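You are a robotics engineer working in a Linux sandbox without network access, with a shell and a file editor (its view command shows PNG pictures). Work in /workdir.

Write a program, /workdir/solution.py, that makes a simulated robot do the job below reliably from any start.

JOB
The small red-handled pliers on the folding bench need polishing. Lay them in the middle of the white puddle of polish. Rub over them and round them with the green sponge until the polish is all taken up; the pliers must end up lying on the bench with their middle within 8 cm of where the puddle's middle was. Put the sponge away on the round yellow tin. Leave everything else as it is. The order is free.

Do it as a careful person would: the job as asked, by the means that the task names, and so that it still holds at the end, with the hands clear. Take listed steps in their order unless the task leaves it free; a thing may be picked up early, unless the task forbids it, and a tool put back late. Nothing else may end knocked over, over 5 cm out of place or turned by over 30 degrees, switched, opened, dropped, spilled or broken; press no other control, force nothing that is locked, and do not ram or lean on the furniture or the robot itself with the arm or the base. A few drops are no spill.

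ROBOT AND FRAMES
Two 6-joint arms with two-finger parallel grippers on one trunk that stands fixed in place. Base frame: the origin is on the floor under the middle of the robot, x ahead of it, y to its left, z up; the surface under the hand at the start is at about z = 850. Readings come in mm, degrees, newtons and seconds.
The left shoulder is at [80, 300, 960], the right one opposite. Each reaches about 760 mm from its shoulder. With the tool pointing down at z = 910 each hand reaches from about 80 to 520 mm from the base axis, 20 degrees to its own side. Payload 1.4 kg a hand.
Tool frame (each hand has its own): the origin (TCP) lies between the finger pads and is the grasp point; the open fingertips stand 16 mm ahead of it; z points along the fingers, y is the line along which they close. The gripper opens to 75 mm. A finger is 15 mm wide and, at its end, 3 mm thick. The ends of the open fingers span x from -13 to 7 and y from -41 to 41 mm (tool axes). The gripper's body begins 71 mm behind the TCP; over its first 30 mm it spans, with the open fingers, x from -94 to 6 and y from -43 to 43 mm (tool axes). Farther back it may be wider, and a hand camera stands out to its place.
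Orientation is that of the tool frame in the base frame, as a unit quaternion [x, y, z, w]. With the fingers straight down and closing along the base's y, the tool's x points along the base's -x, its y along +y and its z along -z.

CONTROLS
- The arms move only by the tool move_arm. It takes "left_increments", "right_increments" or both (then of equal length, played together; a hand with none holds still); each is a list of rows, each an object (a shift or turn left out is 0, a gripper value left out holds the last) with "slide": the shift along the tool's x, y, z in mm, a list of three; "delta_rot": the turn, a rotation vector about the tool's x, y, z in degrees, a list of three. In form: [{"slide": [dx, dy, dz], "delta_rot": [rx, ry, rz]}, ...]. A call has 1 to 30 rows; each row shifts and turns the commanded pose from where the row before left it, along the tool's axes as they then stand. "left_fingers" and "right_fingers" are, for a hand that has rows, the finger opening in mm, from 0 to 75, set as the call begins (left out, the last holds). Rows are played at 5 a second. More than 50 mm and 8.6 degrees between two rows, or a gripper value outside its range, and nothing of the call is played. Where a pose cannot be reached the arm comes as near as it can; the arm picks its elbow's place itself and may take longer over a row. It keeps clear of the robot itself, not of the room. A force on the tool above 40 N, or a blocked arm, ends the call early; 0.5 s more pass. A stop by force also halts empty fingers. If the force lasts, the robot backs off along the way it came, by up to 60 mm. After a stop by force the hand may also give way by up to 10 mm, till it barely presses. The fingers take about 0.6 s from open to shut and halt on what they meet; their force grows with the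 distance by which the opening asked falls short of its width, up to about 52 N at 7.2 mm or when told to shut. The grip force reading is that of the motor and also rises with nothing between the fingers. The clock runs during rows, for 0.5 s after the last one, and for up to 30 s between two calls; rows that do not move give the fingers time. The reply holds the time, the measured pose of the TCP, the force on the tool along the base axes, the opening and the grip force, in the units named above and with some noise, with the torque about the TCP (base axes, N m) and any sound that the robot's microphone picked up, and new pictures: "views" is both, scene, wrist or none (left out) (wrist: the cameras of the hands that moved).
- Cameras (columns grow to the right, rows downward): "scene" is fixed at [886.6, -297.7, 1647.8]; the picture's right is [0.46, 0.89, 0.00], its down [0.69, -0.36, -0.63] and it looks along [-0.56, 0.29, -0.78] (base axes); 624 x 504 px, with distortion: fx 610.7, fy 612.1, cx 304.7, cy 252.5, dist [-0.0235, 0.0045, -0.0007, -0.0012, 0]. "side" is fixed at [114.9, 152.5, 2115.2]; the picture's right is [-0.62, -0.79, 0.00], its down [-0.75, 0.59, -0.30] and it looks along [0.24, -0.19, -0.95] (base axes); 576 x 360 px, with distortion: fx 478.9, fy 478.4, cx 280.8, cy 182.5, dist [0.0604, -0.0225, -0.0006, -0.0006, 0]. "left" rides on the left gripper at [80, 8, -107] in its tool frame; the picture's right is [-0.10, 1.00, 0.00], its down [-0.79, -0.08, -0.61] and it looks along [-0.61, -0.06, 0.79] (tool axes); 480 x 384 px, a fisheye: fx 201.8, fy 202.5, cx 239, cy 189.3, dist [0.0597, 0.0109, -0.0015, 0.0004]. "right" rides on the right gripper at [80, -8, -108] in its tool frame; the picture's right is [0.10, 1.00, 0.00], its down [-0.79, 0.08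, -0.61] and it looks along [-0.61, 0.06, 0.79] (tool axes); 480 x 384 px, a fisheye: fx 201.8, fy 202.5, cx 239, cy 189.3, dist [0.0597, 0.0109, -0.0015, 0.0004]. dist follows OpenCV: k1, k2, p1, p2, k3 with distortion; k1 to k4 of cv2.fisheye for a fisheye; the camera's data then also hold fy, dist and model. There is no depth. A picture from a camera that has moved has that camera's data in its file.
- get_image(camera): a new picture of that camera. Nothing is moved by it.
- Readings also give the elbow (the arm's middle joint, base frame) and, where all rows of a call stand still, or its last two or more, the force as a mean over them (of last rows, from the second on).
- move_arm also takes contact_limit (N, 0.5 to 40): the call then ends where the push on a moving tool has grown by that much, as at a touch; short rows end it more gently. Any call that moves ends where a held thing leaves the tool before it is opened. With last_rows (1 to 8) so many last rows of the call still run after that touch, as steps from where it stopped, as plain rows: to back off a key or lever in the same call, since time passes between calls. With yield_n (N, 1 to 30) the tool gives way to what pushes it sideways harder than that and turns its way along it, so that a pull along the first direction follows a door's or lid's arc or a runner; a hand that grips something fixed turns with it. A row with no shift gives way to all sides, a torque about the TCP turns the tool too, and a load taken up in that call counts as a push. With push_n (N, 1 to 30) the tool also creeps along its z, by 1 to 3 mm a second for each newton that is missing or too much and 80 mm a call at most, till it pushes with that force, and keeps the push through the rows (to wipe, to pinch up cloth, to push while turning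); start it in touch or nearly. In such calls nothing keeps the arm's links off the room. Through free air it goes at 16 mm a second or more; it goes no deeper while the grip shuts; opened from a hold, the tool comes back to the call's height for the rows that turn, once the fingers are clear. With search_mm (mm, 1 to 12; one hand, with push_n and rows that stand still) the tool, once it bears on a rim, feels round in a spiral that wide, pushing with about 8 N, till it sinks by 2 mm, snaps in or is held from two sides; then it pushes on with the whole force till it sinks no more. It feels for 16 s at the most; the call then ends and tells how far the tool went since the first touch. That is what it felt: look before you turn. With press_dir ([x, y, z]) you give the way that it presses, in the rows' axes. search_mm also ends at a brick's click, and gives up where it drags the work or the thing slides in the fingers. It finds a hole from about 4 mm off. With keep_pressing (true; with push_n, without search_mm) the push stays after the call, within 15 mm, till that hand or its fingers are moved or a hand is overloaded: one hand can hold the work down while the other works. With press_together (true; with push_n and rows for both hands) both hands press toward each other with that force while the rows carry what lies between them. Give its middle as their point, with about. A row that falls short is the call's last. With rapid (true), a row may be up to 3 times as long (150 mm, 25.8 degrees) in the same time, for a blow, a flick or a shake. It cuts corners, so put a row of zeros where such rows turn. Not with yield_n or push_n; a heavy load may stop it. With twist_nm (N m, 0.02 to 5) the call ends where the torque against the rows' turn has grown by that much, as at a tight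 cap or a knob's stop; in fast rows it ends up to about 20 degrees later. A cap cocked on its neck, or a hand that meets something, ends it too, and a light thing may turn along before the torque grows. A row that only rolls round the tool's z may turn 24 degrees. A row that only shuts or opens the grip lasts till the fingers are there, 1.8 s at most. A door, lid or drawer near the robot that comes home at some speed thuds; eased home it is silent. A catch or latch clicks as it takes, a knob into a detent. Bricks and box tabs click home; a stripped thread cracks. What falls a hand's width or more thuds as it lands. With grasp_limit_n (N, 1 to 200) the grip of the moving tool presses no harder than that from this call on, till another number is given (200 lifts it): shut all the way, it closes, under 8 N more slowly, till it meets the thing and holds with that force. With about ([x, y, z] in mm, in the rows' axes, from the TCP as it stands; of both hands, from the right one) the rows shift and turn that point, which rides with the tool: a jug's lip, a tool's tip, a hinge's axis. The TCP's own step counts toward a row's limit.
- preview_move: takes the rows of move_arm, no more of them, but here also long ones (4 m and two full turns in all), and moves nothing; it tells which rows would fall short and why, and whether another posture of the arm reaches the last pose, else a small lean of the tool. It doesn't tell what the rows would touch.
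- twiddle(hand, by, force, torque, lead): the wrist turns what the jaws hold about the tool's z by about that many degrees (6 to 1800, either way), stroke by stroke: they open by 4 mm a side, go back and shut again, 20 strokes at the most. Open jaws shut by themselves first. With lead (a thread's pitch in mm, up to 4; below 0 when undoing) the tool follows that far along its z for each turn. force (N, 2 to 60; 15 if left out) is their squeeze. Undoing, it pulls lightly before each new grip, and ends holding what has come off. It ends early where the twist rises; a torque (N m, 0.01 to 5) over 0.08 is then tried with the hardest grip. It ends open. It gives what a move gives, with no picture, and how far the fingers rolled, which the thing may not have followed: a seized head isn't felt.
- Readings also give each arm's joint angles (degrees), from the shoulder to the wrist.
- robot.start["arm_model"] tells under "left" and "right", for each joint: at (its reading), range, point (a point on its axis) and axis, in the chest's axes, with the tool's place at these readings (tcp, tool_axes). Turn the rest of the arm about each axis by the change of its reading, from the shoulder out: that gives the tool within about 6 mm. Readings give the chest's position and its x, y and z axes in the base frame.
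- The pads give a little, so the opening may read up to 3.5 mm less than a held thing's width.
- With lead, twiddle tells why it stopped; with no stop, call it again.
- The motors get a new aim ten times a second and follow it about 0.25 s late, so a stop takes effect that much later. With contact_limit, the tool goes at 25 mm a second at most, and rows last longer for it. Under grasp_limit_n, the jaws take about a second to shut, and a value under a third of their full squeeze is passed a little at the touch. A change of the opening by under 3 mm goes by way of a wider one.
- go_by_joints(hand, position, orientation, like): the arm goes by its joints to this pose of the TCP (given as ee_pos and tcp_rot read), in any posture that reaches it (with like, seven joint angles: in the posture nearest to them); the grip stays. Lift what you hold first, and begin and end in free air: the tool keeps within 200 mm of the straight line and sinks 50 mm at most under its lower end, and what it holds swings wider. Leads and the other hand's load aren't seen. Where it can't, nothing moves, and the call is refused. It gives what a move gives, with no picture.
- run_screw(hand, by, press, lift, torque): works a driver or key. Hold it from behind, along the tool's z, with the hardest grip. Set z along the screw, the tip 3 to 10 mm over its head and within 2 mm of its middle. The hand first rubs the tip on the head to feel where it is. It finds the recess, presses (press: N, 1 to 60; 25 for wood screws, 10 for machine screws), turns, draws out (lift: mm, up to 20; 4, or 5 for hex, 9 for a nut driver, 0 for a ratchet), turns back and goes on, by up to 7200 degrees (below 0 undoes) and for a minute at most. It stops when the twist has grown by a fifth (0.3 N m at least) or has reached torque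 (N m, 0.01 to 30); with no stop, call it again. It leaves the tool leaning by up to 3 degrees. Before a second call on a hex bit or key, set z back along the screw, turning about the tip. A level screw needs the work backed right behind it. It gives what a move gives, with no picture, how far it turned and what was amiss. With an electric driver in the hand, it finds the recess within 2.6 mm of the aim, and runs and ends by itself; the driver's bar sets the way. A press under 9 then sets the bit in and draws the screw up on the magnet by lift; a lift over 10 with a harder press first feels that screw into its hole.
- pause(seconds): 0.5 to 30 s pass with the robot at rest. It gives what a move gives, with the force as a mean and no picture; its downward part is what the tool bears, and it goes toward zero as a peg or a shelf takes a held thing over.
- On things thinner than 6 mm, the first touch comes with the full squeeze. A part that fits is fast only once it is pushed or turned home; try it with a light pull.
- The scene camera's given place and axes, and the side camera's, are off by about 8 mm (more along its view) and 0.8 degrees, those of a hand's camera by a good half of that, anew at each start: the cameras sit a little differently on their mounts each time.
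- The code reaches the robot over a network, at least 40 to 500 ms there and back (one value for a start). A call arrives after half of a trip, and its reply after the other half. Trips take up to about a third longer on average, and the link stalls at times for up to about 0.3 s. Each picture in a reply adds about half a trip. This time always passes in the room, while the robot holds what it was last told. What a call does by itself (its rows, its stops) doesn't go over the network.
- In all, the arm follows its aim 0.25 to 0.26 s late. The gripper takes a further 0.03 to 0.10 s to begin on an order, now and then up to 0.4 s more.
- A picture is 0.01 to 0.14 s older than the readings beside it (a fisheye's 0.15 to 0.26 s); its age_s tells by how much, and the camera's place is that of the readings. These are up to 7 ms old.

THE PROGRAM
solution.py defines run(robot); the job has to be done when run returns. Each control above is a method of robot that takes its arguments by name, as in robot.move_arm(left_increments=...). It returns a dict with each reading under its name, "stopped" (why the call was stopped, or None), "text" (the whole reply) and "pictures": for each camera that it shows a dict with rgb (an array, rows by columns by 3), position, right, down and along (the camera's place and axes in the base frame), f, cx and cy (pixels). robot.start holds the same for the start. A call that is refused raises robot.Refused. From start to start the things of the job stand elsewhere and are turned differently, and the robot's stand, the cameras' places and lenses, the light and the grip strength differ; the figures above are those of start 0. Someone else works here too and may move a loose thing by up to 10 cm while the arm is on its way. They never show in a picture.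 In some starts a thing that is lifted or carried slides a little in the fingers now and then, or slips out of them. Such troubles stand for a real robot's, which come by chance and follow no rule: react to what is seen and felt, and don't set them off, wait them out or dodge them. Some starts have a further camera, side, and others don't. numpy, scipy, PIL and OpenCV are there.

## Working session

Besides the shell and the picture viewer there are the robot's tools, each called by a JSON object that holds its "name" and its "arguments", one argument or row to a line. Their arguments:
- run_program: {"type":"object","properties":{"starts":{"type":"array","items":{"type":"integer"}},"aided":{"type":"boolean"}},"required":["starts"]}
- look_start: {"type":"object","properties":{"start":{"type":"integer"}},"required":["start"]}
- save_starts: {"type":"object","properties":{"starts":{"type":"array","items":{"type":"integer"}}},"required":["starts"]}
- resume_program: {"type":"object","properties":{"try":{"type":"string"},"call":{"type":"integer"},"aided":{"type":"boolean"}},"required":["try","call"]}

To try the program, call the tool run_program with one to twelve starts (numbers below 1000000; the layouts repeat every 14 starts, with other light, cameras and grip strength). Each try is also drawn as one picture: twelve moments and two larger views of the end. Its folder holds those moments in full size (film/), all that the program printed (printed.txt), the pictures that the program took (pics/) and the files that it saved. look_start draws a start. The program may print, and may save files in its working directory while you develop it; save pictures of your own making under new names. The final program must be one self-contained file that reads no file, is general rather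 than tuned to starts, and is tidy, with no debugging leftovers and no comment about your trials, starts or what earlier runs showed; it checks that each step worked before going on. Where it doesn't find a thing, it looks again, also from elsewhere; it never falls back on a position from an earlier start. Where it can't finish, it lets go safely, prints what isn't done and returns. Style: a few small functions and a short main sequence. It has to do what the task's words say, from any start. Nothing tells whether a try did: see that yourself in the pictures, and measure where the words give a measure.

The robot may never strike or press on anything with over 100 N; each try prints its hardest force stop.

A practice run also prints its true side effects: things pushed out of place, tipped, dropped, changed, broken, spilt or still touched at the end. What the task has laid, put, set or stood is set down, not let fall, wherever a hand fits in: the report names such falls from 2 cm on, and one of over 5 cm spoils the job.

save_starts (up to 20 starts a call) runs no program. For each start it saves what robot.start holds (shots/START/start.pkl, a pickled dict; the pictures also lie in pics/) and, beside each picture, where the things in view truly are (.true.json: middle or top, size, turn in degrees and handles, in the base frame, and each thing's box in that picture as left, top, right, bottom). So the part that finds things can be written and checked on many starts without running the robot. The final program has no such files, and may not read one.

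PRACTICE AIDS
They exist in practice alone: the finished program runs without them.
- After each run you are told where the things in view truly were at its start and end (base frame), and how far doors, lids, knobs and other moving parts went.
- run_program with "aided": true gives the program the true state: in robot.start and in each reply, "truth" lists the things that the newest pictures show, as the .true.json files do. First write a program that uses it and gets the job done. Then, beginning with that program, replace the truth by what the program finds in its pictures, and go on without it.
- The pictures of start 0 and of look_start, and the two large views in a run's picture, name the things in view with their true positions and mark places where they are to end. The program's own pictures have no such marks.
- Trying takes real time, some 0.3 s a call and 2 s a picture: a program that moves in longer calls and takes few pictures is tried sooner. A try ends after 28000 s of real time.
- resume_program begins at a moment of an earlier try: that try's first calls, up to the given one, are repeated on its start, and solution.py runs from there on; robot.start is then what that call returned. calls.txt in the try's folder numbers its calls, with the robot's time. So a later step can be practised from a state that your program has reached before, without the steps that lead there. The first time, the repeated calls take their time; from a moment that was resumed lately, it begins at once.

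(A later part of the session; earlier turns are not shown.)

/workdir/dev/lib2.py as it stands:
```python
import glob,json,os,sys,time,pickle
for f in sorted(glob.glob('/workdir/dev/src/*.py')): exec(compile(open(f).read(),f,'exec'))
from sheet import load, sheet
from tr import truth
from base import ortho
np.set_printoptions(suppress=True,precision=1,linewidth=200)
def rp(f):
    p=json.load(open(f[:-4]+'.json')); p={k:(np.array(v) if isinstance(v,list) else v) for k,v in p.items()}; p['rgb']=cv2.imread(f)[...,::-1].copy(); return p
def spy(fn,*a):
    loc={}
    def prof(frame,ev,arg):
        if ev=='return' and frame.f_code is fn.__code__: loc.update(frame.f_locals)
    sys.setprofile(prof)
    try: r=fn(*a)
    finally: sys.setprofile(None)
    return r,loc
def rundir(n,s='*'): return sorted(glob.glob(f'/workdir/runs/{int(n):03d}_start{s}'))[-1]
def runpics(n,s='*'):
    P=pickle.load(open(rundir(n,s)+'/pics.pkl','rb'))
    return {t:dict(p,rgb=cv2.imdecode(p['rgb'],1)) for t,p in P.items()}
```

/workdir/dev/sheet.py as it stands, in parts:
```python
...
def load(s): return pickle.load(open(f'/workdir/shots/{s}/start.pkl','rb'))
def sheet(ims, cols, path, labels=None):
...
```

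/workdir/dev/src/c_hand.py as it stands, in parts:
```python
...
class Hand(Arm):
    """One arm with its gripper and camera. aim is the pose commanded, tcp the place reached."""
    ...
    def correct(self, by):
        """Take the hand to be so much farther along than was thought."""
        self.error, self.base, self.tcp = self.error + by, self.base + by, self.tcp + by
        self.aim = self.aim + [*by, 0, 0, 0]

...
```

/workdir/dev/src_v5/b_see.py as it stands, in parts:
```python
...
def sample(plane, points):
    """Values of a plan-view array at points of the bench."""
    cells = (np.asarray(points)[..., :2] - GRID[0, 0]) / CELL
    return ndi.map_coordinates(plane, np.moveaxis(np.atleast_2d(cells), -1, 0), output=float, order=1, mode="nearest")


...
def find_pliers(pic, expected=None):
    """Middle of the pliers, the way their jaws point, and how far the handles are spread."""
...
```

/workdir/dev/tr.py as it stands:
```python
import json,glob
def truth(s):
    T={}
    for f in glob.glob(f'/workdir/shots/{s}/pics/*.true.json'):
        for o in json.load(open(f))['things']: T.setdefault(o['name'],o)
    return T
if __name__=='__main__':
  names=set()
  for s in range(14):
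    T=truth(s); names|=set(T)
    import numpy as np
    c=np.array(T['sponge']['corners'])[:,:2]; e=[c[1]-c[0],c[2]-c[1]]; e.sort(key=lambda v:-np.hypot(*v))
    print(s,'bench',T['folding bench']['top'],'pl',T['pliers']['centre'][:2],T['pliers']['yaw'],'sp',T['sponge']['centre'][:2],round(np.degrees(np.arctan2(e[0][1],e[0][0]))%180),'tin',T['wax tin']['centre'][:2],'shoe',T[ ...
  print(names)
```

{"name": "run_program", "arguments": {
  "starts": [112,113,114,115,116,117,118,119,120,121,122,123]
}}

```text
start 112: the program ran to its end; ended at 539 s after 219 calls; force stops 0; side effects: none; picture: runs/031_start112/film.png
truly, at the start (base frame, mm): pliers middle [454.0, -261.0, 858.0], turned 3.0 degrees; folding bench top [738.0, -400.0, 850.0], turned -90.0 degrees; sponge middle [462.0, 93.0, 866.0]; wax tin middle [687.0, 18.0, 859.0], turned 64.0 degrees; shoe middle [558.0, 281.0, 887.0], turned -90.0 degrees; shoe middle [558.0, 399.0, 887.0], turned -90.0 degrees; shoe dryer dial middle [788.0, 155.0, 914.0], turned to 0.0 degrees (shut 0.0, open 90.0)
truly, at the end (base frame, mm): pliers middle [569.0, -162.0, 858.0], turned -40.0 degrees; folding bench top [738.0, -400.0, 850.0], turned -90.0 degrees; sponge middle [686.0, 25.0, 884.0]; wax tin middle [687.0, 18.0, 859.0], turned 64.0 degrees; shoe middle [558.0, 281.0, 887.0], turned -90.0 degrees; shoe middle [558.0, 399.0, 887.0], turned -90.0 degrees
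truly, parts that move: shoe dryer dial turns from 0 (shut) to 90 (open) degrees: 0 at the start, 0 to 0 on the way, 0 at the end; shoe dryer lid turns from 0 (shut) to 100 (open) degrees: -0 at the start, -0 to -0 on the way, -0 at the end
Trouble: the right hand does not find the pliers.

start 113: the program ran to its end; ended at 325 s after 163 calls; force stops 0; side effects: none; picture: runs/031_start113/film.png
truly, at the start (base frame, mm): pliers middle [404.0, -184.0, 858.0], turned -166.0 degrees; folding bench top [688.0, -250.0, 850.0], turned -90.0 degrees; sponge middle [474.0, 156.0, 866.0]; wax tin middle [594.0, 300.0, 859.0], turned 160.0 degrees; shoe middle [508.0, 431.0, 887.0], turned -90.0 degrees; shoe middle [508.0, 549.0, 887.0], turned -90.0 degrees; shoe dryer dial middle [738.0, 305.0, 914.0], turned to 0.0 degrees (shut 0.0, open 90.0); ironing pad middle [578.0, -650.0, 854.0], turned -90.0 degrees; tea towel middle [578.0, -653.0, 859.0], its own corners [[429.0, -456.0, 859.0], [429.0, -818.0, 862.0], [709.0, -837.0, 860.0], [708.0, -476.0, 865.0]], 100% lying open
truly, at the end (base frame, mm): pliers middle [521.0, 30.0, 858.0], turned 178.0 degrees; folding bench top [688.0, -250.0, 850.0], turned -90.0 degrees; sponge middle [606.0, 299.0, 884.0]; wax tin middle [594.0, 300.0, 859.0], turned 160.0 degrees; shoe middle [508.0, 431.0, 887.0], turned -90.0 degrees; shoe middle [508.0, 549.0, 887.0], turned -90.0 degrees
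truly, parts that move: shoe dryer dial turns from 0 (shut) to 90 (open) degrees: 0 at the start, 0 to 0 on the way, 0 at the end; shoe dryer lid turns from 0 (shut) to 100 (open) degrees: -0 at the start, -0 to -0 on the way, -0 at the end

start 114: the program ran to its end; ended at 471 s after 200 calls; force stops 0; side effects: none; picture: runs/031_start114/film.png
truly, at the start (base frame, mm): pliers middle [525.0, -188.0, 858.0], turned 39.0 degrees; folding bench top [688.0, -250.0, 850.0], turned -90.0 degrees; sponge middle [381.0, 97.0, 866.0]; wax tin middle [613.0, 244.0, 859.0], turned -37.0 degrees; shoe middle [508.0, 431.0, 887.0], turned -90.0 degrees; shoe middle [508.0, 549.0, 887.0], turned -90.0 degrees; shoe dryer dial middle [738.0, 305.0, 914.0], turned to 0.0 degrees (shut 0.0, open 90.0); ironing pad middle [578.0, -650.0, 854.0], turned -90.0 degrees; tea towel middle [578.0, -653.0, 859.0], its own corners [[429.0, -456.0, 859.0], [429.0, -818.0, 862.0], [709.0, -837.0, 860.0], [708.0, -476.0, 865.0]], 100% lying open
truly, at the end (base frame, mm): pliers middle [529.0, 19.0, 858.0], turned -6.0 degrees; folding bench top [688.0, -250.0, 850.0], turned -90.0 degrees; sponge middle [617.0, 244.0, 884.0]; wax tin middle [613.0, 244.0, 859.0], turned -37.0 degrees; shoe middle [508.0, 431.0, 887.0], turned -90.0 degrees; shoe middle [508.0, 549.0, 887.0], turned -90.0 degrees
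truly, parts that move: shoe dryer dial turns from 0 (shut) to 90 (open) degrees: 0 at the start, 0 to 0 on the way, 0 at the end; shoe dryer lid turns from 0 (shut) to 100 (open) degrees: -0 at the start, -0 to -0 on the way, -0 at the end
Trouble: the right hand does not find the pliers.
Trouble: the pliers slipped out of the right hand.

start 115: the program ran to its end; ended at 367 s after 165 calls; force stops 0; side effects: none; picture: runs/031_start115/film.png
truly, at the start (base frame, mm): pliers middle [428.0, -176.0, 858.0], turned -18.0 degrees; folding bench top [688.0, -300.0, 850.0], turned -90.0 degrees; sponge middle [433.0, 175.0, 866.0]; wax tin middle [613.0, 130.0, 859.0], turned 59.0 degrees; shoe middle [508.0, 381.0, 887.0], turned -90.0 degrees; shoe middle [508.0, 499.0, 887.0], turned -90.0 degrees; shoe dryer dial middle [738.0, 255.0, 914.0], turned to 0.0 degrees (shut 0.0, open 90.0); ironing pad middle [578.0, -700.0, 854.0], turned -90.0 degrees; tea towel middle [578.0, -703.0, 859.0], its own corners [[429.0, -506.0, 859.0], [429.0, -868.0, 862.0], [709.0, -887.0, 860.0], [708.0, -526.0, 865.0]], 100% lying open
truly, at the end (base frame, mm): pliers middle [526.0, -36.0, 858.0], turned -18.0 degrees; folding bench top [688.0, -300.0, 850.0], turned -90.0 degrees; sponge middle [596.0, 137.0, 884.0]; wax tin middle [613.0, 130.0, 859.0], turned 59.0 degrees; shoe middle [508.0, 381.0, 887.0], turned -90.0 degrees; shoe middle [508.0, 499.0, 887.0], turned -90.0 degrees
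truly, parts that move: shoe dryer dial turns from 0 (shut) to 90 (open) degrees: 0 at the start, 0 to 0 on the way, 0 at the end; shoe dryer lid turns from 0 (shut) to 100 (open) degrees: -0 at the start, -0 to -0 on the way, -0 at the end

start 116: the program ran to its end; ended at 400 s after 189 calls; force stops 0; side effects: none; picture: runs/031_start116/film.png
truly, at the start (base frame, mm): pliers middle [504.0, -169.0, 858.0], turned -20.0 degrees; folding bench top [688.0, -300.0, 850.0], turned -90.0 degrees; sponge middle [389.0, 161.0, 866.0]; wax tin middle [569.0, 119.0, 859.0], turned 100.0 degrees; shoe middle [508.0, 381.0, 887.0], turned -90.0 degrees; shoe middle [508.0, 499.0, 887.0], turned -90.0 degrees; shoe dryer dial middle [738.0, 255.0, 914.0], turned to 0.0 degrees (shut 0.0, open 90.0); ironing pad middle [578.0, -700.0, 854.0], turned -90.0 degrees; tea towel middle [578.0, -703.0, 859.0], its own corners [[429.0, -506.0, 859.0], [429.0, -868.0, 862.0], [709.0, -887.0, 860.0], [708.0, -526.0, 865.0]], 100% lying open
truly, at the end (base frame, mm): pliers middle [518.0, -63.0, 858.0], turned -19.0 degrees; folding bench top [688.0, -300.0, 850.0], turned -90.0 degrees; sponge middle [567.0, 116.0, 884.0]; wax tin middle [569.0, 119.0, 859.0], turned 100.0 degrees; shoe middle [508.0, 381.0, 887.0], turned -90.0 degrees; shoe middle [508.0, 499.0, 887.0], turned -90.0 degrees
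truly, parts that move: shoe dryer dial turns from 0 (shut) to 90 (open) degrees: 0 at the start, 0 to 0 on the way, 0 at the end

start 117: the program ran to its end; ended at 435 s after 207 calls; force stops 0; side effects: none; picture: runs/031_start117/film.png
truly, at the start (base frame, mm): pliers middle [425.0, -103.0, 858.0], turned -100.0 degrees; folding bench top [688.0, -300.0, 850.0], turned -90.0 degrees; sponge middle [431.0, 83.0, 866.0]; wax tin middle [515.0, 200.0, 859.0], turned 6.0 degrees; shoe middle [508.0, 381.0, 887.0], turned -90.0 degrees; shoe middle [508.0, 499.0, 887.0], turned -90.0 degrees; shoe dryer dial middle [738.0, 255.0, 914.0], turned to 0.0 degrees (shut 0.0, open 90.0); ironing pad middle [578.0, -700.0, 854.0], turned -90.0 degrees; tea towel middle [578.0, -703.0, 859.0], its own corners [[429.0, -506.0, 859.0], [429.0, -868.0, 862.0], [709.0, -887.0, 860.0], [708.0, -526.0, 865.0]], 100% lying open
truly, at the end (base frame, mm): pliers middle [515.0, -67.0, 858.0], turned 158.0 degrees; folding bench top [688.0, -300.0, 850.0], turned -90.0 degrees; sponge middle [527.0, 196.0, 884.0]; wax tin middle [515.0, 200.0, 859.0], turned 6.0 degrees; shoe middle [508.0, 381.0, 887.0], turned -90.0 degrees; shoe middle [508.0, 499.0, 887.0], turned -90.0 degrees
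truly, parts that move: shoe dryer dial turns from 0 (shut) to 90 (open) degrees: 0 at the start, 0 to 0 on the way, 0 at the end; shoe dryer lid turns from 0 (shut) to 100 (open) degrees: -0 at the start, -0 to -0 on the way, -0 at the end

start 118: the program ran to its end; ended at 315 s after 159 calls; force stops 0; side effects: none; picture: runs/031_start118/film.png
truly, at the start (base frame, mm): pliers middle [446.0, -265.0, 858.0], turned -167.0 degrees; folding bench top [688.0, -250.0, 850.0], turned -90.0 degrees; sponge middle [395.0, 20.0, 866.0]; wax tin middle [545.0, 241.0, 859.0], turned 117.0 degrees; shoe middle [508.0, 431.0, 887.0], turned -90.0 degrees; shoe middle [508.0, 549.0, 887.0], turned -90.0 degrees; shoe dryer dial middle [738.0, 305.0, 914.0], turned to 0.0 degrees (shut 0.0, open 90.0); ironing pad middle [578.0, -650.0, 854.0], turned -90.0 degrees; tea towel middle [578.0, -653.0, 859.0], its own corners [[429.0, -456.0, 859.0], [429.0, -818.0, 862.0], [709.0, -837.0, 860.0], [708.0, -476.0, 865.0]], 100% lying open
truly, at the end (base frame, mm): pliers middle [522.0, 45.0, 858.0], turned -179.0 degrees; folding bench top [688.0, -250.0, 850.0], turned -90.0 degrees; sponge middle [554.0, 241.0, 884.0]; wax tin middle [545.0, 241.0, 859.0], turned 117.0 degrees; shoe middle [508.0, 431.0, 887.0], turned -90.0 degrees; shoe middle [508.0, 549.0, 887.0], turned -90.0 degrees
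truly, parts that move: shoe dryer dial turns from 0 (shut) to 90 (open) degrees: 0 at the start, 0 to 0 on the way, 0 at the end; shoe dryer lid turns from 0 (shut) to 100 (open) degrees: -0 at the start, -0 to -0 on the way, -0 at the end

start 119: the program ran to its end; ended at 305 s after 166 calls; force stops 0; side effects: none; picture: runs/031_start119/film.png
truly, at the start (base frame, mm): pliers middle [433.0, -94.0, 858.0], turned 2.0 degrees; folding bench top [688.0, -250.0, 850.0], turned -90.0 degrees; sponge middle [483.0, 139.0, 866.0]; wax tin middle [684.0, 131.0, 859.0], turned 46.0 degrees; shoe middle [508.0, 431.0, 887.0], turned -90.0 degrees; shoe middle [508.0, 549.0, 887.0], turned -90.0 degrees; shoe dryer dial middle [738.0, 305.0, 914.0], turned to 0.0 degrees (shut 0.0, open 90.0); ironing pad middle [578.0, -650.0, 854.0], turned -90.0 degrees; tea towel middle [578.0, -653.0, 859.0], its own corners [[429.0, -456.0, 859.0], [429.0, -818.0, 862.0], [709.0, -837.0, 860.0], [708.0, -476.0, 865.0]], 100% lying open
truly, at the end (base frame, mm): pliers middle [527.0, 15.0, 858.0], turned 0.0 degrees; folding bench top [688.0, -250.0, 850.0], turned -90.0 degrees; sponge middle [681.0, 130.0, 884.0]; wax tin middle [684.0, 131.0, 859.0], turned 46.0 degrees; shoe middle [508.0, 431.0, 887.0], turned -90.0 degrees; shoe middle [508.0, 549.0, 887.0], turned -90.0 degrees
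truly, parts that move: shoe dryer dial turns from 0 (shut) to 90 (open) degrees: 0 at the start, 0 to 0 on the way, 0 at the end; shoe dryer lid turns from 0 (shut) to 100 (open) degrees: -0 at the start, -0 to -0 on the way, -0 at the end

start 120: the program ran to its end; ended at 931 s after 437 calls; force stops 0; side effects: none; picture: runs/031_start120/film.png
truly, at the start (base frame, mm): pliers middle [494.0, -184.0, 858.0], turned 92.0 degrees; folding bench top [738.0, -250.0, 850.0], turned -90.0 degrees; sponge middle [436.0, 196.0, 866.0]; wax tin middle [570.0, 276.0, 859.0], turned 26.0 degrees; shoe middle [558.0, 431.0, 887.0], turned -90.0 degrees; shoe middle [558.0, 549.0, 887.0], turned -90.0 degrees; shoe dryer dial middle [788.0, 305.0, 914.0], turned to 0.0 degrees (shut 0.0, open 90.0); ironing pad middle [628.0, -650.0, 854.0], turned -90.0 degrees; tea towel middle [628.0, -653.0, 859.0], its own corners [[479.0, -456.0, 859.0], [479.0, -818.0, 862.0], [759.0, -837.0, 860.0], [758.0, -476.0, 865.0]], 100% lying open
truly, at the end (base frame, mm): pliers middle [649.0, 11.0, 858.0], turned 71.0 degrees; folding bench top [738.0, -250.0, 850.0], turned -90.0 degrees; sponge middle [587.0, 274.0, 884.0]; wax tin middle [570.0, 276.0, 859.0], turned 26.0 degrees; shoe middle [558.0, 431.0, 887.0], turned -90.0 degrees; shoe middle [558.0, 549.0, 887.0], turned -90.0 degrees
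truly, parts that move: shoe dryer dial turns from 0 (shut) to 90 (open) degrees: 0 at the start, 0 to 0 on the way, 0 at the end; shoe dryer lid turns from 0 (shut) to 100 (open) degrees: -0 at the start, -0 to -0 on the way, -0 at the end
Trouble: someone has moved the pliers.
Trouble: the right hand does not find the pliers.
Trouble: the right hand does not find the pliers.
Trouble: the right hand does not find the pliers.
Trouble: the right hand does not find the pliers.
Trouble: the right hand does not find the pliers.
Trouble: the right hand does not find the pliers.
Not done: rubbing over the pliers.
Trouble: the right hand does not find the pliers.
Trouble: the right hand does not find the pliers.
Trouble: the right hand does not find the pliers.
Trouble: the right hand does not find the pliers.
Trouble: the right hand does not find the pliers.
Trouble: the right hand does not find the pliers.
Trouble: the right hand does not find the pliers.
Not done: rubbing round the pliers.
Trouble: the left hand was too near the other.
Trouble: the right hand does not find the pliers.
Trouble: the right hand does not find the pliers.
Trouble: the right hand does not find the pliers.
Trouble: the right hand does not find the pliers.
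Trouble: the right hand does not find the pliers.
Trouble: the right hand does not find the pliers.
Not done: taking up all the polish.
Trouble: the right hand does not find the pliers.
Trouble: the right hand does not find the pliers.
Trouble: the right hand does not find the pliers.
Trouble: the right hand does not find the pliers.
Trouble: the right hand does not find the pliers.
Trouble: the right hand does not find the pliers.
Trouble: the right hand does not find the pliers.
Not done: leaving the pliers where the puddle was.

start 121: the program ran to its end; ended at 386 s after 167 calls; force stops 0; side effects: none; picture: runs/031_start121/film.png
truly, at the start (base frame, mm): pliers middle [548.0, -188.0, 858.0], turned -116.0 degrees; folding bench top [688.0, -200.0, 850.0], turned -90.0 degrees; sponge middle [507.0, 209.0, 866.0]; wax tin middle [561.0, 339.0, 859.0], turned 59.0 degrees; shoe middle [508.0, 481.0, 887.0], turned -90.0 degrees; shoe middle [508.0, 599.0, 887.0], turned -90.0 degrees; shoe dryer dial middle [738.0, 355.0, 914.0], turned to 0.0 degrees (shut 0.0, open 90.0); ironing pad middle [578.0, -600.0, 854.0], turned -90.0 degrees; tea towel middle [578.0, -603.0, 859.0], its own corners [[429.0, -406.0, 859.0], [429.0, -768.0, 862.0], [709.0, -787.0, 860.0], [708.0, -426.0, 865.0]], 100% lying open
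truly, at the end (base frame, mm): pliers middle [510.0, 86.0, 858.0], turned -164.0 degrees; folding bench top [688.0, -200.0, 850.0], turned -90.0 degrees; sponge middle [563.0, 340.0, 884.0]; wax tin middle [561.0, 339.0, 859.0], turned 58.0 degrees; shoe middle [508.0, 481.0, 887.0], turned -90.0 degrees; shoe middle [508.0, 599.0, 887.0], turned -90.0 degrees; ironing pad middle [578.0, -600.0, 854.0], turned -90.0 degrees; tea towel middle [578.0, -603.0, 859.0], its own corners [[429.0, -406.0, 859.0], [429.0, -768.0, 862.0], [709.0, -787.0, 860.0], [708.0, -426.0, 865.0]], 100% lying open
truly, parts that move: shoe dryer dial turns from 0 (shut) to 90 (open) degrees: 0 at the start, 0 to 0 on the way, 0 at the end; shoe dryer lid turns from 0 (shut) to 100 (open) degrees: -0 at the start, -0 to -0 on the way, -0 at the end

start 122: the program ran to its end; ended at 407 s after 213 calls; force stops 0; side effects: none; picture: runs/031_start122/film.png
truly, at the start (base frame, mm): pliers middle [403.0, -222.0, 858.0], turned -166.0 degrees; folding bench top [688.0, -300.0, 850.0], turned -90.0 degrees; sponge middle [409.0, 110.0, 866.0]; wax tin middle [682.0, 118.0, 859.0], turned -103.0 degrees; shoe middle [508.0, 381.0, 887.0], turned -90.0 degrees; shoe middle [508.0, 499.0, 887.0], turned -90.0 degrees; shoe dryer dial middle [738.0, 255.0, 914.0], turned to 0.0 degrees (shut 0.0, open 90.0); ironing pad middle [578.0, -700.0, 854.0], turned -90.0 degrees; tea towel middle [578.0, -703.0, 859.0], its own corners [[429.0, -506.0, 859.0], [429.0, -868.0, 862.0], [709.0, -887.0, 860.0], [708.0, -526.0, 865.0]], 100% lying open
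truly, at the end (base frame, mm): pliers middle [523.0, -48.0, 858.0], turned 161.0 degrees; folding bench top [688.0, -300.0, 850.0], turned -90.0 degrees; sponge middle [685.0, 121.0, 884.0]; wax tin middle [682.0, 118.0, 859.0], turned -103.0 degrees; shoe middle [508.0, 381.0, 887.0], turned -90.0 degrees; shoe middle [508.0, 499.0, 887.0], turned -90.0 degrees
truly, parts that move: shoe dryer dial turns from 0 (shut) to 90 (open) degrees: 0 at the start, 0 to 0 on the way, 0 at the end; shoe dryer lid turns from 0 (shut) to 100 (open) degrees: -0 at the start, -0 to -0 on the way, -0 at the end
Trouble: the right hand does not find the pliers.

start 123: the program ran to its end; ended at 384 s after 166 calls; force stops 0; side effects: none; picture: runs/031_start123/film.png
truly, at the start (base frame, mm): pliers middle [585.0, -230.0, 858.0], turned 91.0 degrees; folding bench top [688.0, -250.0, 850.0], turned -90.0 degrees; sponge middle [462.0, 255.0, 866.0]; wax tin middle [636.0, 168.0, 859.0], turned 155.0 degrees; shoe middle [508.0, 431.0, 887.0], turned -90.0 degrees; shoe middle [508.0, 549.0, 887.0], turned -90.0 degrees; shoe dryer dial middle [738.0, 305.0, 914.0], turned to 0.0 degrees (shut 0.0, open 90.0); ironing pad middle [578.0, -650.0, 854.0], turned -90.0 degrees; tea towel middle [578.0, -653.0, 859.0], its own corners [[429.0, -456.0, 859.0], [429.0, -818.0, 862.0], [709.0, -837.0, 860.0], [708.0, -476.0, 865.0]], 100% lying open
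truly, at the end (base frame, mm): pliers middle [526.0, 35.0, 858.0], turned 175.0 degrees; folding bench top [688.0, -250.0, 850.0], turned -90.0 degrees; sponge middle [645.0, 164.0, 884.0]; wax tin middle [636.0, 168.0, 859.0], turned 155.0 degrees; shoe middle [508.0, 431.0, 887.0], turned -90.0 degrees; shoe middle [508.0, 549.0, 887.0], turned -90.0 degrees
truly, parts that move: shoe dryer dial turns from 0 (shut) to 90 (open) degrees: 0 at the start, 0 to 0 on the way, 0 at the end; shoe dryer lid turns from 0 (shut) to 100 (open) degrees: -0 at the start, -0 to -0 on the way, -0 at the end
Trouble: the right hand does not find the pliers.
```

View /workdir/runs/031_start120/film.png

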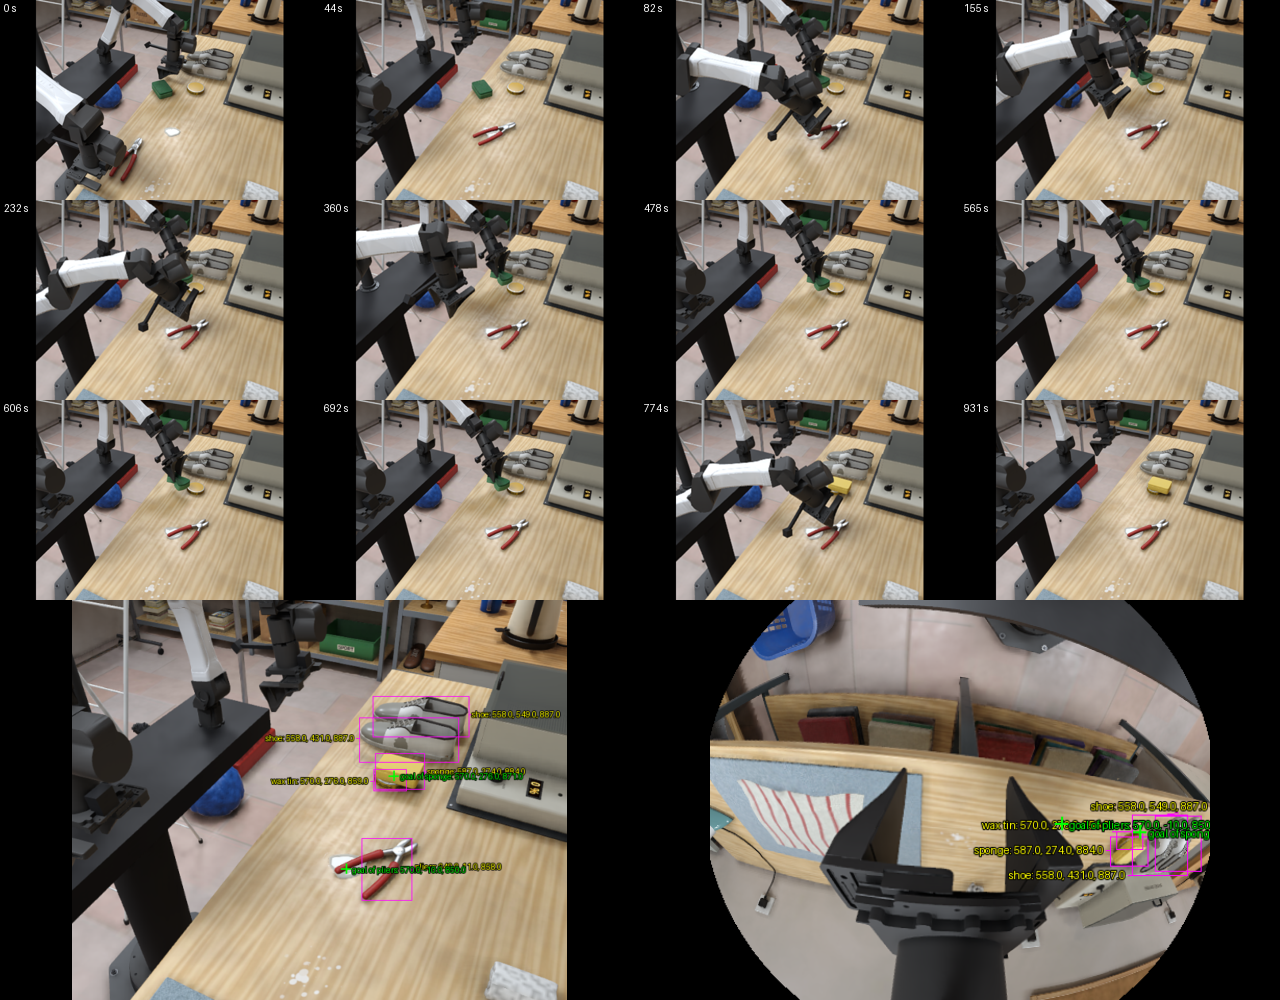

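```bash
cd /workdir/runs/031_start120; ls pics | grep png | head -60 | tr '\n' ' '; head -60 calls.txt | cut -c1-150; cat ../../dev/sheet.py ../../dev/base.py | head -60
```

```text
000_left.png 000_right.png 000_scene.png 000_side.png 004_side.png 005_scene.png 006_side.png 007_side.png 008_side.png 009_side.png 010_side.png 014_right.png 016_right.png 033_side.png 034_side.png 038_left.png 040_left.png 057_side.png 061_right.png 063_right.png 066_right.png 069_side.png 071_side.png 075_right.png 079_side.png 083_right.png 089_right.png 093_side.png 097_right.png 099_right.png 105_right.png 109_scene.png 112_right.png 115_right.png 121_right.png 124_scene.png 127_right.png 130_right.png 135_right.png 139_side.png 143_right.png 148_right.png 152_side.png 155_right.png 161_right.png 162_side.png 165_right.png 168_right.png 173_right.png 177_side.png 180_right.png 186_right.png 189_side.png 193_right.png 198_right.png 201_scene.png 204_right.png 209_right.png 213_scene.png 216_right.png 1 2.7 s move_arm
2 5.4 s move_arm
3 5.6 s get_image
4 6.0 s get_image
5 6.8 s get_image
6 7.6 s get_image
7 8.4 s get_image
8 9.1 s get_image
9 9.5 s get_image
10 14.9 s move_arm
11 16.2 s move_arm
12 17.2 s move_arm
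13 18.9 s move_arm
14 19.8 s move_arm
15 21.4 s move_arm
16 22.7 s move_arm
17 24.3 s move_arm
18 26.7 s move_arm
19 28.4 s move_arm
20 31.2 s move_arm
21 32.5 s move_arm
22 34.2 s move_arm
23 36.0 s move_arm
24 38.4 s move_arm
25 44.0 s move_arm
26 44.1 s get_image
27 44.8 s get_image
28 48.0 s move_arm
29 49.2 s move_arm
30 50.2 s move_arm
31 51.9 s move_arm
32 52.8 s move_arm
33 54.3 s move_arm
34 55.7 s move_arm
35 57.0 s move_arm
36 58.3 s move_arm
37 61.3 s move_arm
38 62.5 s move_arm
39 63.6 s move_arm
40 64.6 s move_arm
41 65.6 s move_arm
42 66.9 s move_arm
43 68.3 s move_arm
44 69.4 s move_arm
45 71.1 s move_arm
46 71.3 s get_image
47 75.3 s move_arm
48 76.7 s move_arm
49 77.6 s move_arm
50 79.4 s move_arm
51 80.3 s move_arm
52 82.4 s move_arm
53 83.3 s move_arm
54 89.8 s move_arm
55 90.0 s get_image
56 92.0 s move_arm
57 92.2 s get_image
58 99.8 s move_arm
59 101.1 s move_arm
60 102.0 s move_arm
import pickle, numpy as np, cv2, sys, json
def load(s): return pickle.load(open(f'/workdir/shots/{s}/start.pkl','rb'))
def sheet(ims, cols, path, labels=None):
    h=max(i.shape[0] for i in ims); w=max(i.shape[1] for i in ims)
    rows=(len(ims)+cols-1)//cols
    S=np.zeros((rows*h,cols*w,3),np.uint8)
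    for k,i in enumerate(ims):
        i=np.ascontiguousarray(i).copy()
        if i.ndim==2: i=np.dstack([i]*3)
        if labels: cv2.putText(i,str(labels[k]),(4,18),0,0.6,(0,255,255),2)
        S[(k//cols)*h:(k//cols)*h+i.shape[0],(k%cols)*w:(k%cols)*w+i.shape[1]]=i
    cv2.imwrite(path,S[...,::-1])
if __name__=='__main__':
    for a in (0,6,12):
        ss=list(range(a,a+6))
        sheet([load(s)['pictures']['scene']['rgb'] for s in ss],3,f'/workdir/my/scene_{a}.png',ss)
import numpy as np, cv2, pickle
from scipy.spatial.transform import Rotation as Rot

UP = np.array([0.0, 0.0, 1.0])
DOWNWARD = np.diag([-1.0, 1.0, -1.0])

def attitude(yaw, pitch=0.0, lean=0.0):
    return Rot.from_euler("ZXY", [yaw, lean, -pitch], degrees=True).as_matrix() @ DOWNWARD

def wrap(a, period=360.0):
    return (a + period / 2) % period - period / 2

class Kin:
    def __init__(self, start, side):
        m = start["arm_model"][side]
        A = np.array(start["chest axes"]).T
        o = np.array(start["chest position"])
        self.pt = np.array(m["point"]) @ A.T + o
        self.ax = np.array(m["axis"]) @ A.T
        self.at = np.array(m["at"]); self.rng = np.array(m["range"])
        self.tcp = A @ m["tcp"] + o
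        self.R = A @ np.array(m["tool_axes"]).T
        pt, ax = self.pt, self.ax
        W = pt[6] + ax[6] * ((pt[5] - pt[6]) @ ax[6])
        self.w = self.R.T @ (W - self.tcp)
        self.l = [np.hypot(*(pt[1]-pt[0])[:2]), np.linalg.norm(pt[3]-pt[1]), np.linalg.norm(pt[4]-pt[3]), np.linalg.norm(W-pt[4])]
        self.sign = np.array([ax[0][2], 1, 0, 1, 1, ax[5][0], ax[6][2]]).round()
        self.zero = 0
        self.zero = self.at - self.ik(self.tcp, self.R)
    def fk(self, q):
        p, R = self.tcp, self.R
        for i in range(6, -1, -1):
            T = Rot.from_rotvec(self.ax[i] * np.radians(q[i] - self.at[i])).as_matrix()
            p, R = self.pt[i] + T @ (p - self.pt[i]), T @ R
        return p, R
    def ik(self, p, R):
        l0, l1, l2, l3 = self.l
        W = p + R @ self.w - [*self.pt[0][:2], self.pt[1][2]]
        az = np.arctan2(W[1], W[0])
        e = np.array([np.cos(az), np.sin(az), 0]); n = np.array([-e[1], e[0], 0])
        a = R[:, 2]
        ph = np.arctan2(a @ e, a[2]) % (2*np.pi)
        r, h = W @ e - l0 - l3*np.sin(ph), W[2] - l3*np.cos(ph)
        c = (r*r + h*h - l1*l1 - l2*l2) / (2*l1*l2)
```

```bash
cd /workdir/dev; cat > v.py <<'EOF'
from lib2 import *
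d='/workdir/runs/031_start120/pics/'
n=['057_side','061_right','063_right','066_right','069_side','075_right','083_right','089_right','097_right','099_right','105_right','112_right']
sheet([cv2.resize(rp(d+k+'.png')['rgb'],(400,320)) for k in n],4,'/workdir/my/a.png',n)
for k in n:
    p=rp(d+k+'.png'); print(k,p['position'],p['along'], find_pliers(p))
EOF
python3 v.py; sed -n 46,80p ../runs/031_start120/calls.txt | tr '\n' ';'
```

```text
057_side [ 287.2  -70.3 1856.4] [ 0.2  0.1 -1. ] (array([593.5, -20. , 858. ]), np.float64(52.94592365637382), np.float64(0.22330657103426932))
061_right [ 474.4 -173.6  967. ] [ 0.6  0.8 -0.1] (array([602.5,  13.1, 874.1]), np.float64(50.960221866574386), np.float64(0.05287928477332629))
063_right [ 475.4 -154.3  947.3] [ 0.6  0.8 -0.1] None
066_right [ 502.4 -159.5  965.5] [ 0.6  0.8 -0.1] (array([637. ,  15.2, 889. ]), np.float64(56.01130741330303), np.float64(0.0010451878472175745))
069_side [ 287.2  -70.3 1856.4] [ 0.2  0.1 -1. ] (array([644.1,   6.2, 858. ]), np.float64(62.736513441499085), np.float64(15.93446368921839))
075_right [ 544.  -131.4  996. ] [ 0.4  0.9 -0.1] (array([650. ,  35.5, 883.8]), np.float64(60.2567770602399), np.float64(9.82206121776171))
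083_right [ 548.  -125.   973.6] [ 0.5  0.9 -0.1] (array([640.4,  22.4, 887.8]), np.float64(61.27756243633843), np.float64(10.216794614621877))
089_right [ 397.4 -190.4 1082.4] [ 0.3  0.7 -0.6] None
097_right [ 540.5 -134.9 1003.4] [ 0.4  0.9 -0.1] (array([642.2,  22.8, 889.2]), np.float64(61.257628618291164), np.float64(11.094496732306958))
099_right [ 551.8 -126.8  977.5] [ 0.5  0.9 -0.1] (array([646.2,  29.9, 888. ]), np.float64(60.43234698429856), np.float64(4.772166108404981))
105_right [ 399.1 -191.3 1085.3] [ 0.3  0.7 -0.6] None
112_right [ 540.  -138.6 1005.5] [ 0.4  0.9 -0.1] (array([642. ,  24.2, 888.2]), np.float64(61.301956934553175), np.float64(11.767262277975462))
46 71.3 s get_image;47 75.3 s move_arm;48 76.7 s move_arm;49 77.6 s move_arm;50 79.4 s move_arm;51 80.3 s move_arm;52 82.4 s move_arm;53 83.3 s move_arm;54 89.8 s move_arm;55 90.0 s get_image;56 92.0 s move_arm;57 92.2 s get_image;58 99.8 s move_arm;59 101.1 s move_arm;60 102.0 s move_arm;61 109.4 s move_arm;62 111.7 s move_arm;63 111.9 s get_image;64 118.7 s move_arm;65 120.4 s move_arm;66 121.4 s move_arm;67 124.8 s move_arm;68 127.4 s move_arm;69 129.7 s move_arm;70 132.1 s move_arm;71 133.0 s move_arm;72 134.8 s move_arm;73 139.0 s move_arm;74 139.2 s get_image;75 145.9 s move_arm;76 147.2 s move_arm;77 148.2 s move_arm;78 150.2 s move_arm;79 151.1 s move_arm;80 154.5 s move_arm;
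```

View /workdir/my/a.png

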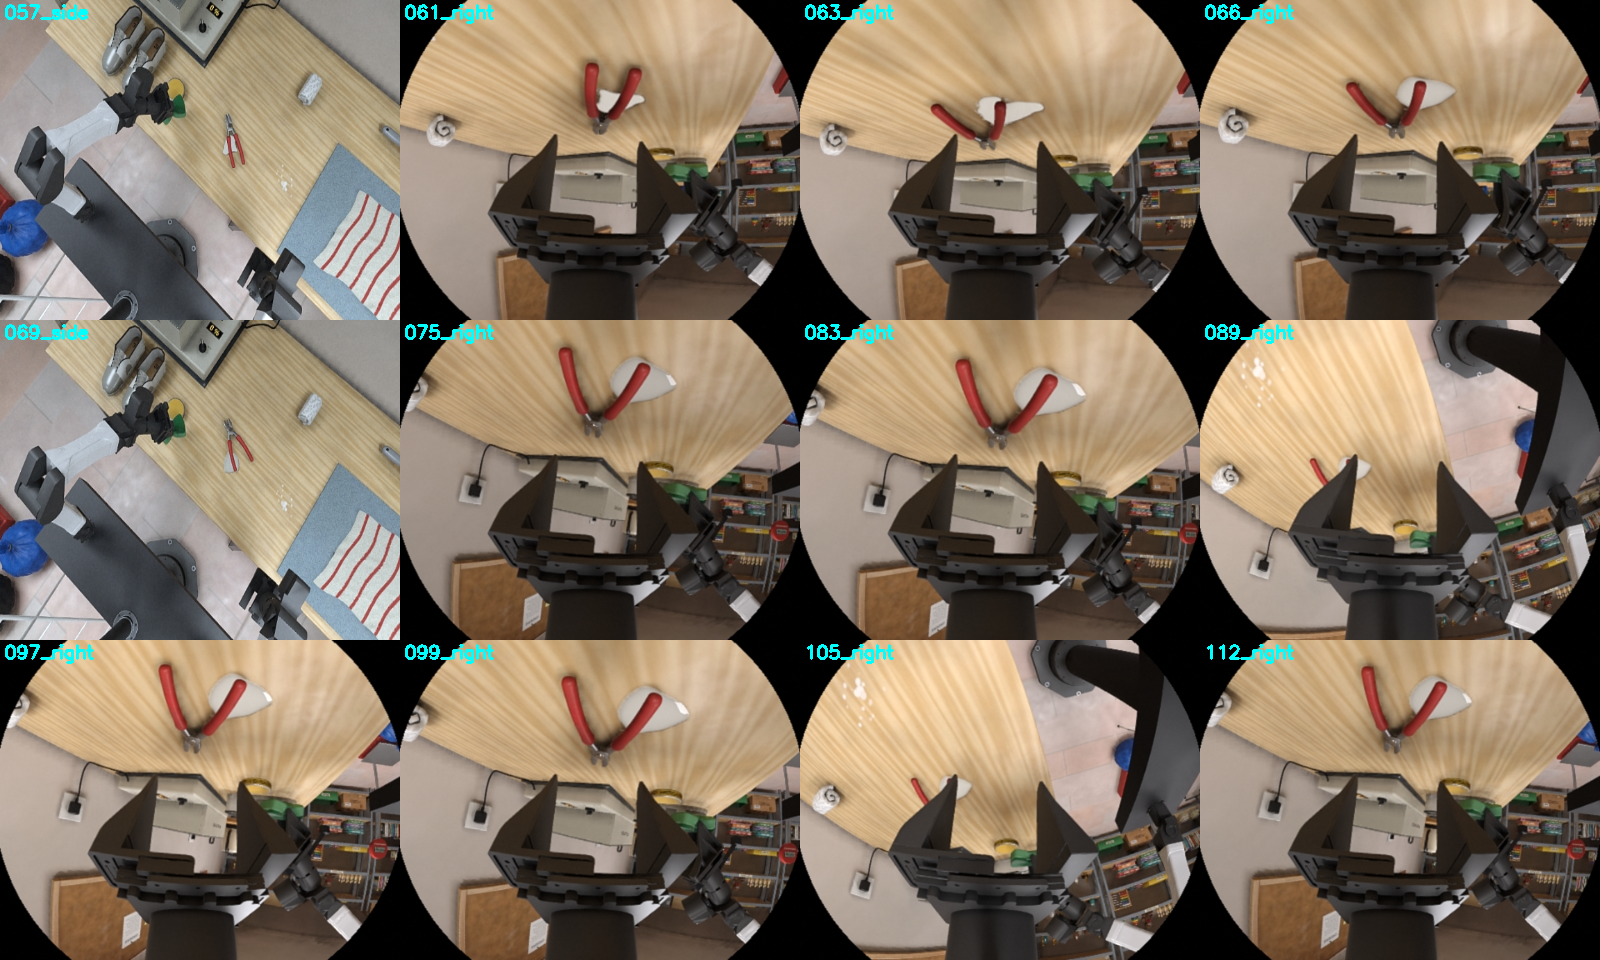

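```bash
cd /workdir/dev; cat > v.py <<'EOF'
from lib2 import *
d='/workdir/runs/031_start120/pics/'
for k in ['075_right','083_right','097_right','099_right']:
    p=rp(d+k+'.png')
    for off in [(0,0,0),(0,-10,-15),(0,-20,-30),(0,-20,-45)]:
        r,l=spy(find_pliers,dict(p,position=p['position']+off),(np.array([644,6,858.]),62.7,16))
        print(k,off,l['best'],round(l['misfit'](l['best']),2),sample(l['view'].seen,l['best']),r is not None)
EOF
python3 v.py
```

```text
075_right (0, 0, 0) [651.6  37.7  60.    8.8  25.3  -5.1] -0.91 [1.] True
075_right (0, -10, -15) [639.4   8.3  60.5   8.8  20.4  -0.3] -1.0 [1.] True
075_right (0, -20, -30) [635.4  -8.4  59.8   6.   10.7  -3.4] -0.98 [1.] True
075_right (0, -20, -45) [613.  -46.1  59.2   4.6  10.8  -3.4] -0.72 [1.] False
083_right (0, 0, 0) [643.3  26.7  59.7   2.   31.5 -10.1] -0.89 [1.] True
083_right (0, -10, -15) [638.    8.5  61.1   8.5  17.6   0.8] -0.98 [1.] True
083_right (0, -20, -30) [631.9 -11.9  60.1   4.1   9.   -3.9] -0.94 [1.] True
083_right (0, -20, -45) [610.2 -48.8  59.4   0.7   7.5  -5.7] -0.71 [1.] False
097_right (0, 0, 0) [642.5  23.3  61.3  11.3  30.8   1.7] -1.01 [1.] True
097_right (0, -10, -15) [639.6   8.4  60.9   9.4  19.8  -0.4] -1.0 [1.] True
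097_right (0, -20, -30) [635.6  -8.1  60.4   6.8  10.   -3.5] -0.98 [1.] True
097_right (0, -20, -45) [613.6 -44.8  60.    5.2  10.6  -3.6] -0.73 [1.] False
099_right (0, 0, 0) [646.9  31.2  60.3   2.9  30.4 -10.1] -0.89 [1.] True
099_right (0, -10, -15) [639.7   9.4  61.2   8.4  18.5   0.4] -0.97 [1.] True
099_right (0, -20, -30) [632.  -15.   59.9   3.7   9.   -8.3] -0.94 [1.] True
099_right (0, -20, -45) [619.  -37.3  59.3   1.2   5.   -8.4] -0.74 [1.] False
```

{"name": "save_starts", "arguments": {
  "starts": [112,114,120,122,123]
}}

```text
shots/112: start.pkl, pics/000_scene.true.json, pics/000_right.true.json, pics/000_left.true.json, pics/000_side.true.json
shots/114: start.pkl, pics/000_scene.true.json, pics/000_right.true.json, pics/000_left.true.json, pics/000_side.true.json
shots/120: start.pkl, pics/000_scene.true.json, pics/000_right.true.json, pics/000_left.true.json, pics/000_side.true.json
shots/122: start.pkl, pics/000_scene.true.json, pics/000_right.true.json, pics/000_left.true.json, pics/000_side.true.json
shots/123: start.pkl, pics/000_scene.true.json, pics/000_right.true.json, pics/000_left.true.json, pics/000_side.true.json
```

```bash
cd /workdir/runs/031_start120; cat pics/083_right.json; echo; cat pics/069_side.json; echo; for s in 112 114 122 123; do ls ../031_start$s/pics | grep png | sed 's/.png//' | tr '\n' ' '; echo; echo; done
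```

```text
{"position": [548.0, -125.0, 973.6], "right": [-0.8777, 0.4319, -0.2077], "down": [-0.123, 0.2159, 0.9686], "along": [0.4632, 0.8757, -0.1364], "f": 201.8, "cx": 239.0, "cy": 189.3, "fy": 202.5, "dist": [0.0597, 0.0109, -0.0015, 0.0004], "model": "fisheye", "age_s": 0.258}
{"position": [287.2, -70.3, 1856.4], "right": [0.6228, -0.7824, 0.0], "down": [-0.7673, -0.6107, -0.1957], "along": [0.1531, 0.1219, -0.9807], "f": 368.5, "cx": 280.8, "cy": 182.5, "fy": 368.1, "dist": [0.0604, -0.0225, -0.0006, -0.0006, 0], "model": "radial", "age_s": 0.021}
000_left 000_right 000_scene 000_side 004_side 005_scene 006_side 007_side 008_side 009_side 010_side 014_right 016_right 033_side 034_side 038_left 040_left 043_left 053_side 056_right 059_right 062_right 066_side 070_right 072_right 091_side 094_right 097_right 142_side 161_side 172_left 174_side 175_side 176_scene 177_side 180_right 182_right 197_side 208_left 210_side 211_side 212_scene 222_left 224_side 225_side 226_scene 228_left 229_side 235_left 239_side 240_scene 241_side 242_side 245_right 247_right 261_side 

000_left 000_right 000_scene 000_side 004_side 005_scene 006_side 007_side 008_side 009_side 010_side 015_right 017_right 020_right 023_side 027_right 030_right 048_side 052_right 055_right 070_side 074_right 076_right 092_side 093_side 096_left 100_left 109_side 113_right 115_right 152_side 167_side 177_left 179_side 180_side 181_scene 182_side 185_right 187_right 202_side 210_left 212_side 213_side 214_scene 222_left 224_side 225_side 226_scene 228_left 229_side 235_left 237_side 238_scene 239_side 240_side 

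000_left 000_right 000_scene 000_side 004_side 005_scene 006_side 007_side 008_side 009_side 010_side 014_right 016_right 019_right 021_side 025_right 027_right 047_side 048_side 052_left 055_left 058_left 067_side 070_right 073_right 113_side 128_side 138_left 140_side 141_side 142_scene 150_left 153_side 154_side 155_scene 156_side 159_right 161_right 177_side 186_left 188_side 189_side 190_scene 198_left 200_side 201_side 202_scene 210_left 212_side 213_side 214_scene 216_left 217_side 218_scene 225_left 227_side 228_scene 229_side 230_side 233_right 235_right 249_side 

000_left 000_right 000_scene 000_side 004_side 005_scene 006_side 007_side 008_side 009_side 010_side 014_right 016_right 019_right 022_side 026_right 028_right 045_side 046_side 050_left 052_left 061_side 065_right 067_right 107_side 123_side 133_left 135_side 136_side 137_scene 138_side 141_right 143_right 159_side 169_left 172_side 173_side 174_scene 183_left 185_side 186_side 187_scene 189_left 190_side 191_scene 196_left 198_side 199_scene 200_side 201_side 
```

```bash
cd /workdir/dev; cat > fake.py <<'EOF'
from lib2 import *
class Fake:
    def __init__(s,run,start):
        s.start=load(start); s.d=rundir(run,start)+'/pics/'
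    def move_arm(s,**k):
        side=s.name.split('_')[1]; p=rp(s.d+s.name+'.png'); p0=s.start['pictures'][side]
        ax=lambda p:np.array([p['right'],p['down'],p['along']]).T
        T0=Rot.from_quat(s.start[side+'_tcp_rot']).as_matrix()
        D=Rot.from_matrix(ax(p)@ax(p0).T).as_matrix()
        tcp=p['position']+D@(np.array(s.start[side+'_ee_pos'])-p0['position'])
        return {side+'_ee_pos':tcp,side+'_tcp_rot':Rot.from_matrix(D@T0).as_quat(),side+'_gripper_width':75,side+'_grip_force':0,'pictures':{side:p}}
    def look(s,h,name):
        s.name=name; return h.look()
EOF
cat > v.py <<'EOF'
from fake import *
f=Fake(31,120); h=Hand(f,'right')
for k in ['010_side','014_right','016_right','057_side','061_right','063_right','066_right','071_side','075_right','083_right','089_right','093_side','097_right','099_right']:
    if 'side' in k: exp=find_pliers(rp(f.d+k+'.png')); print(k,exp); continue
    p=f.look(h,k); r,l=spy(find_pliers,p,exp)
    print(k,'tcp',h.tcp,'err',h.error,'cam',h.camera_offset,l['best'],round(l['misfit'](l['best']),2),r is not None)
    if r is not None and k!='066_right': h.correct(exp[0]-r[0]); exp=(exp[0],r[1],exp[2])
EOF
python3 v.py
```

```text
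010_side (array([ 492.7, -194.6,  858. ]), np.float64(91.400402871739), np.float64(0.2500372027138885))
014_right tcp [ 493.1 -221.   934.5] err [0. 0. 0.] cam [ 3.   2.1 -4.5] [ 489.6 -188.    90.1   -0.     4.     1.1] -1.07 True
016_right tcp [ 492.6 -222.1  900.6] err [ 3.1 -6.7 -4. ] cam [ 3.   2.1 -4.8] [ 490.  -193.1   90.3    0.     1.2    1.4] -1.02 True
057_side (array([593.5, -20. , 858. ]), np.float64(52.94592365637382), np.float64(0.22330657103426932))
061_right tcp [554.6 -71.7 942.2] err [ 5.8 -8.2 -5.2] cam [ 3.2  2.2 -4.9] [615.4  19.5  50.9  -1.3   4.    1.9] -0.93 True
063_right tcp [535.6 -93.4 917.8] err [-16.2 -47.7  -9.2] cam [ 3.2  2.2 -5. ] [617.6 -19.2  52.1   0.    3.5   1.1] -0.56 False
066_right tcp [560.3 -96.9 936.9] err [-16.2 -47.7  -9.2] cam [ 3.3  2.2 -5. ] [619.7 -18.2  53.1  -0.    1.3   0.4] -0.58 False
071_side (array([644.1,   6.2, 858. ]), np.float64(62.61965607483347), np.float64(15.923227911575413))
075_right tcp [584.8 -59.3 966.1] err [-16.2 -47.7  -9.2] cam [ 3.3  2.2 -5. ] [619.8 -31.1  60.6   9.7  25.5   0.5] -1.01 True
083_right tcp [617.8 -18.  917.7] err [  8.2 -10.4 -34.7] cam [ 3.3  2.2 -5. ] [631.8 -12.9  58.9  -2.3   6.4  -8.8] -0.92 True
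089_right tcp [461.5 -87.  956.5] err [ 20.5   8.7 -41.2] cam [ 3.3  2.2 -5.1] [642.1  -2.6  45.   22.9  -1.8  -4.4] -0.57 False
093_side (array([644.1,   6.2, 858. ]), np.float64(62.71998639030147), np.float64(15.921639513664342))
097_right tcp [617.2  -5.9 941.8] err [ 20.5   8.7 -41.2] cam [ 3.3  2.2 -5. ] [644.    5.6  60.3   2.3   8.8  -8. ] -0.93 True
099_right tcp [633.7   0.2 907.5] err [ 20.5   9.3 -50.1] cam [ 3.3  2.2 -5.1] [626.5 -25.5  59.8  -0.    6.3  -7.8] -0.71 False
```

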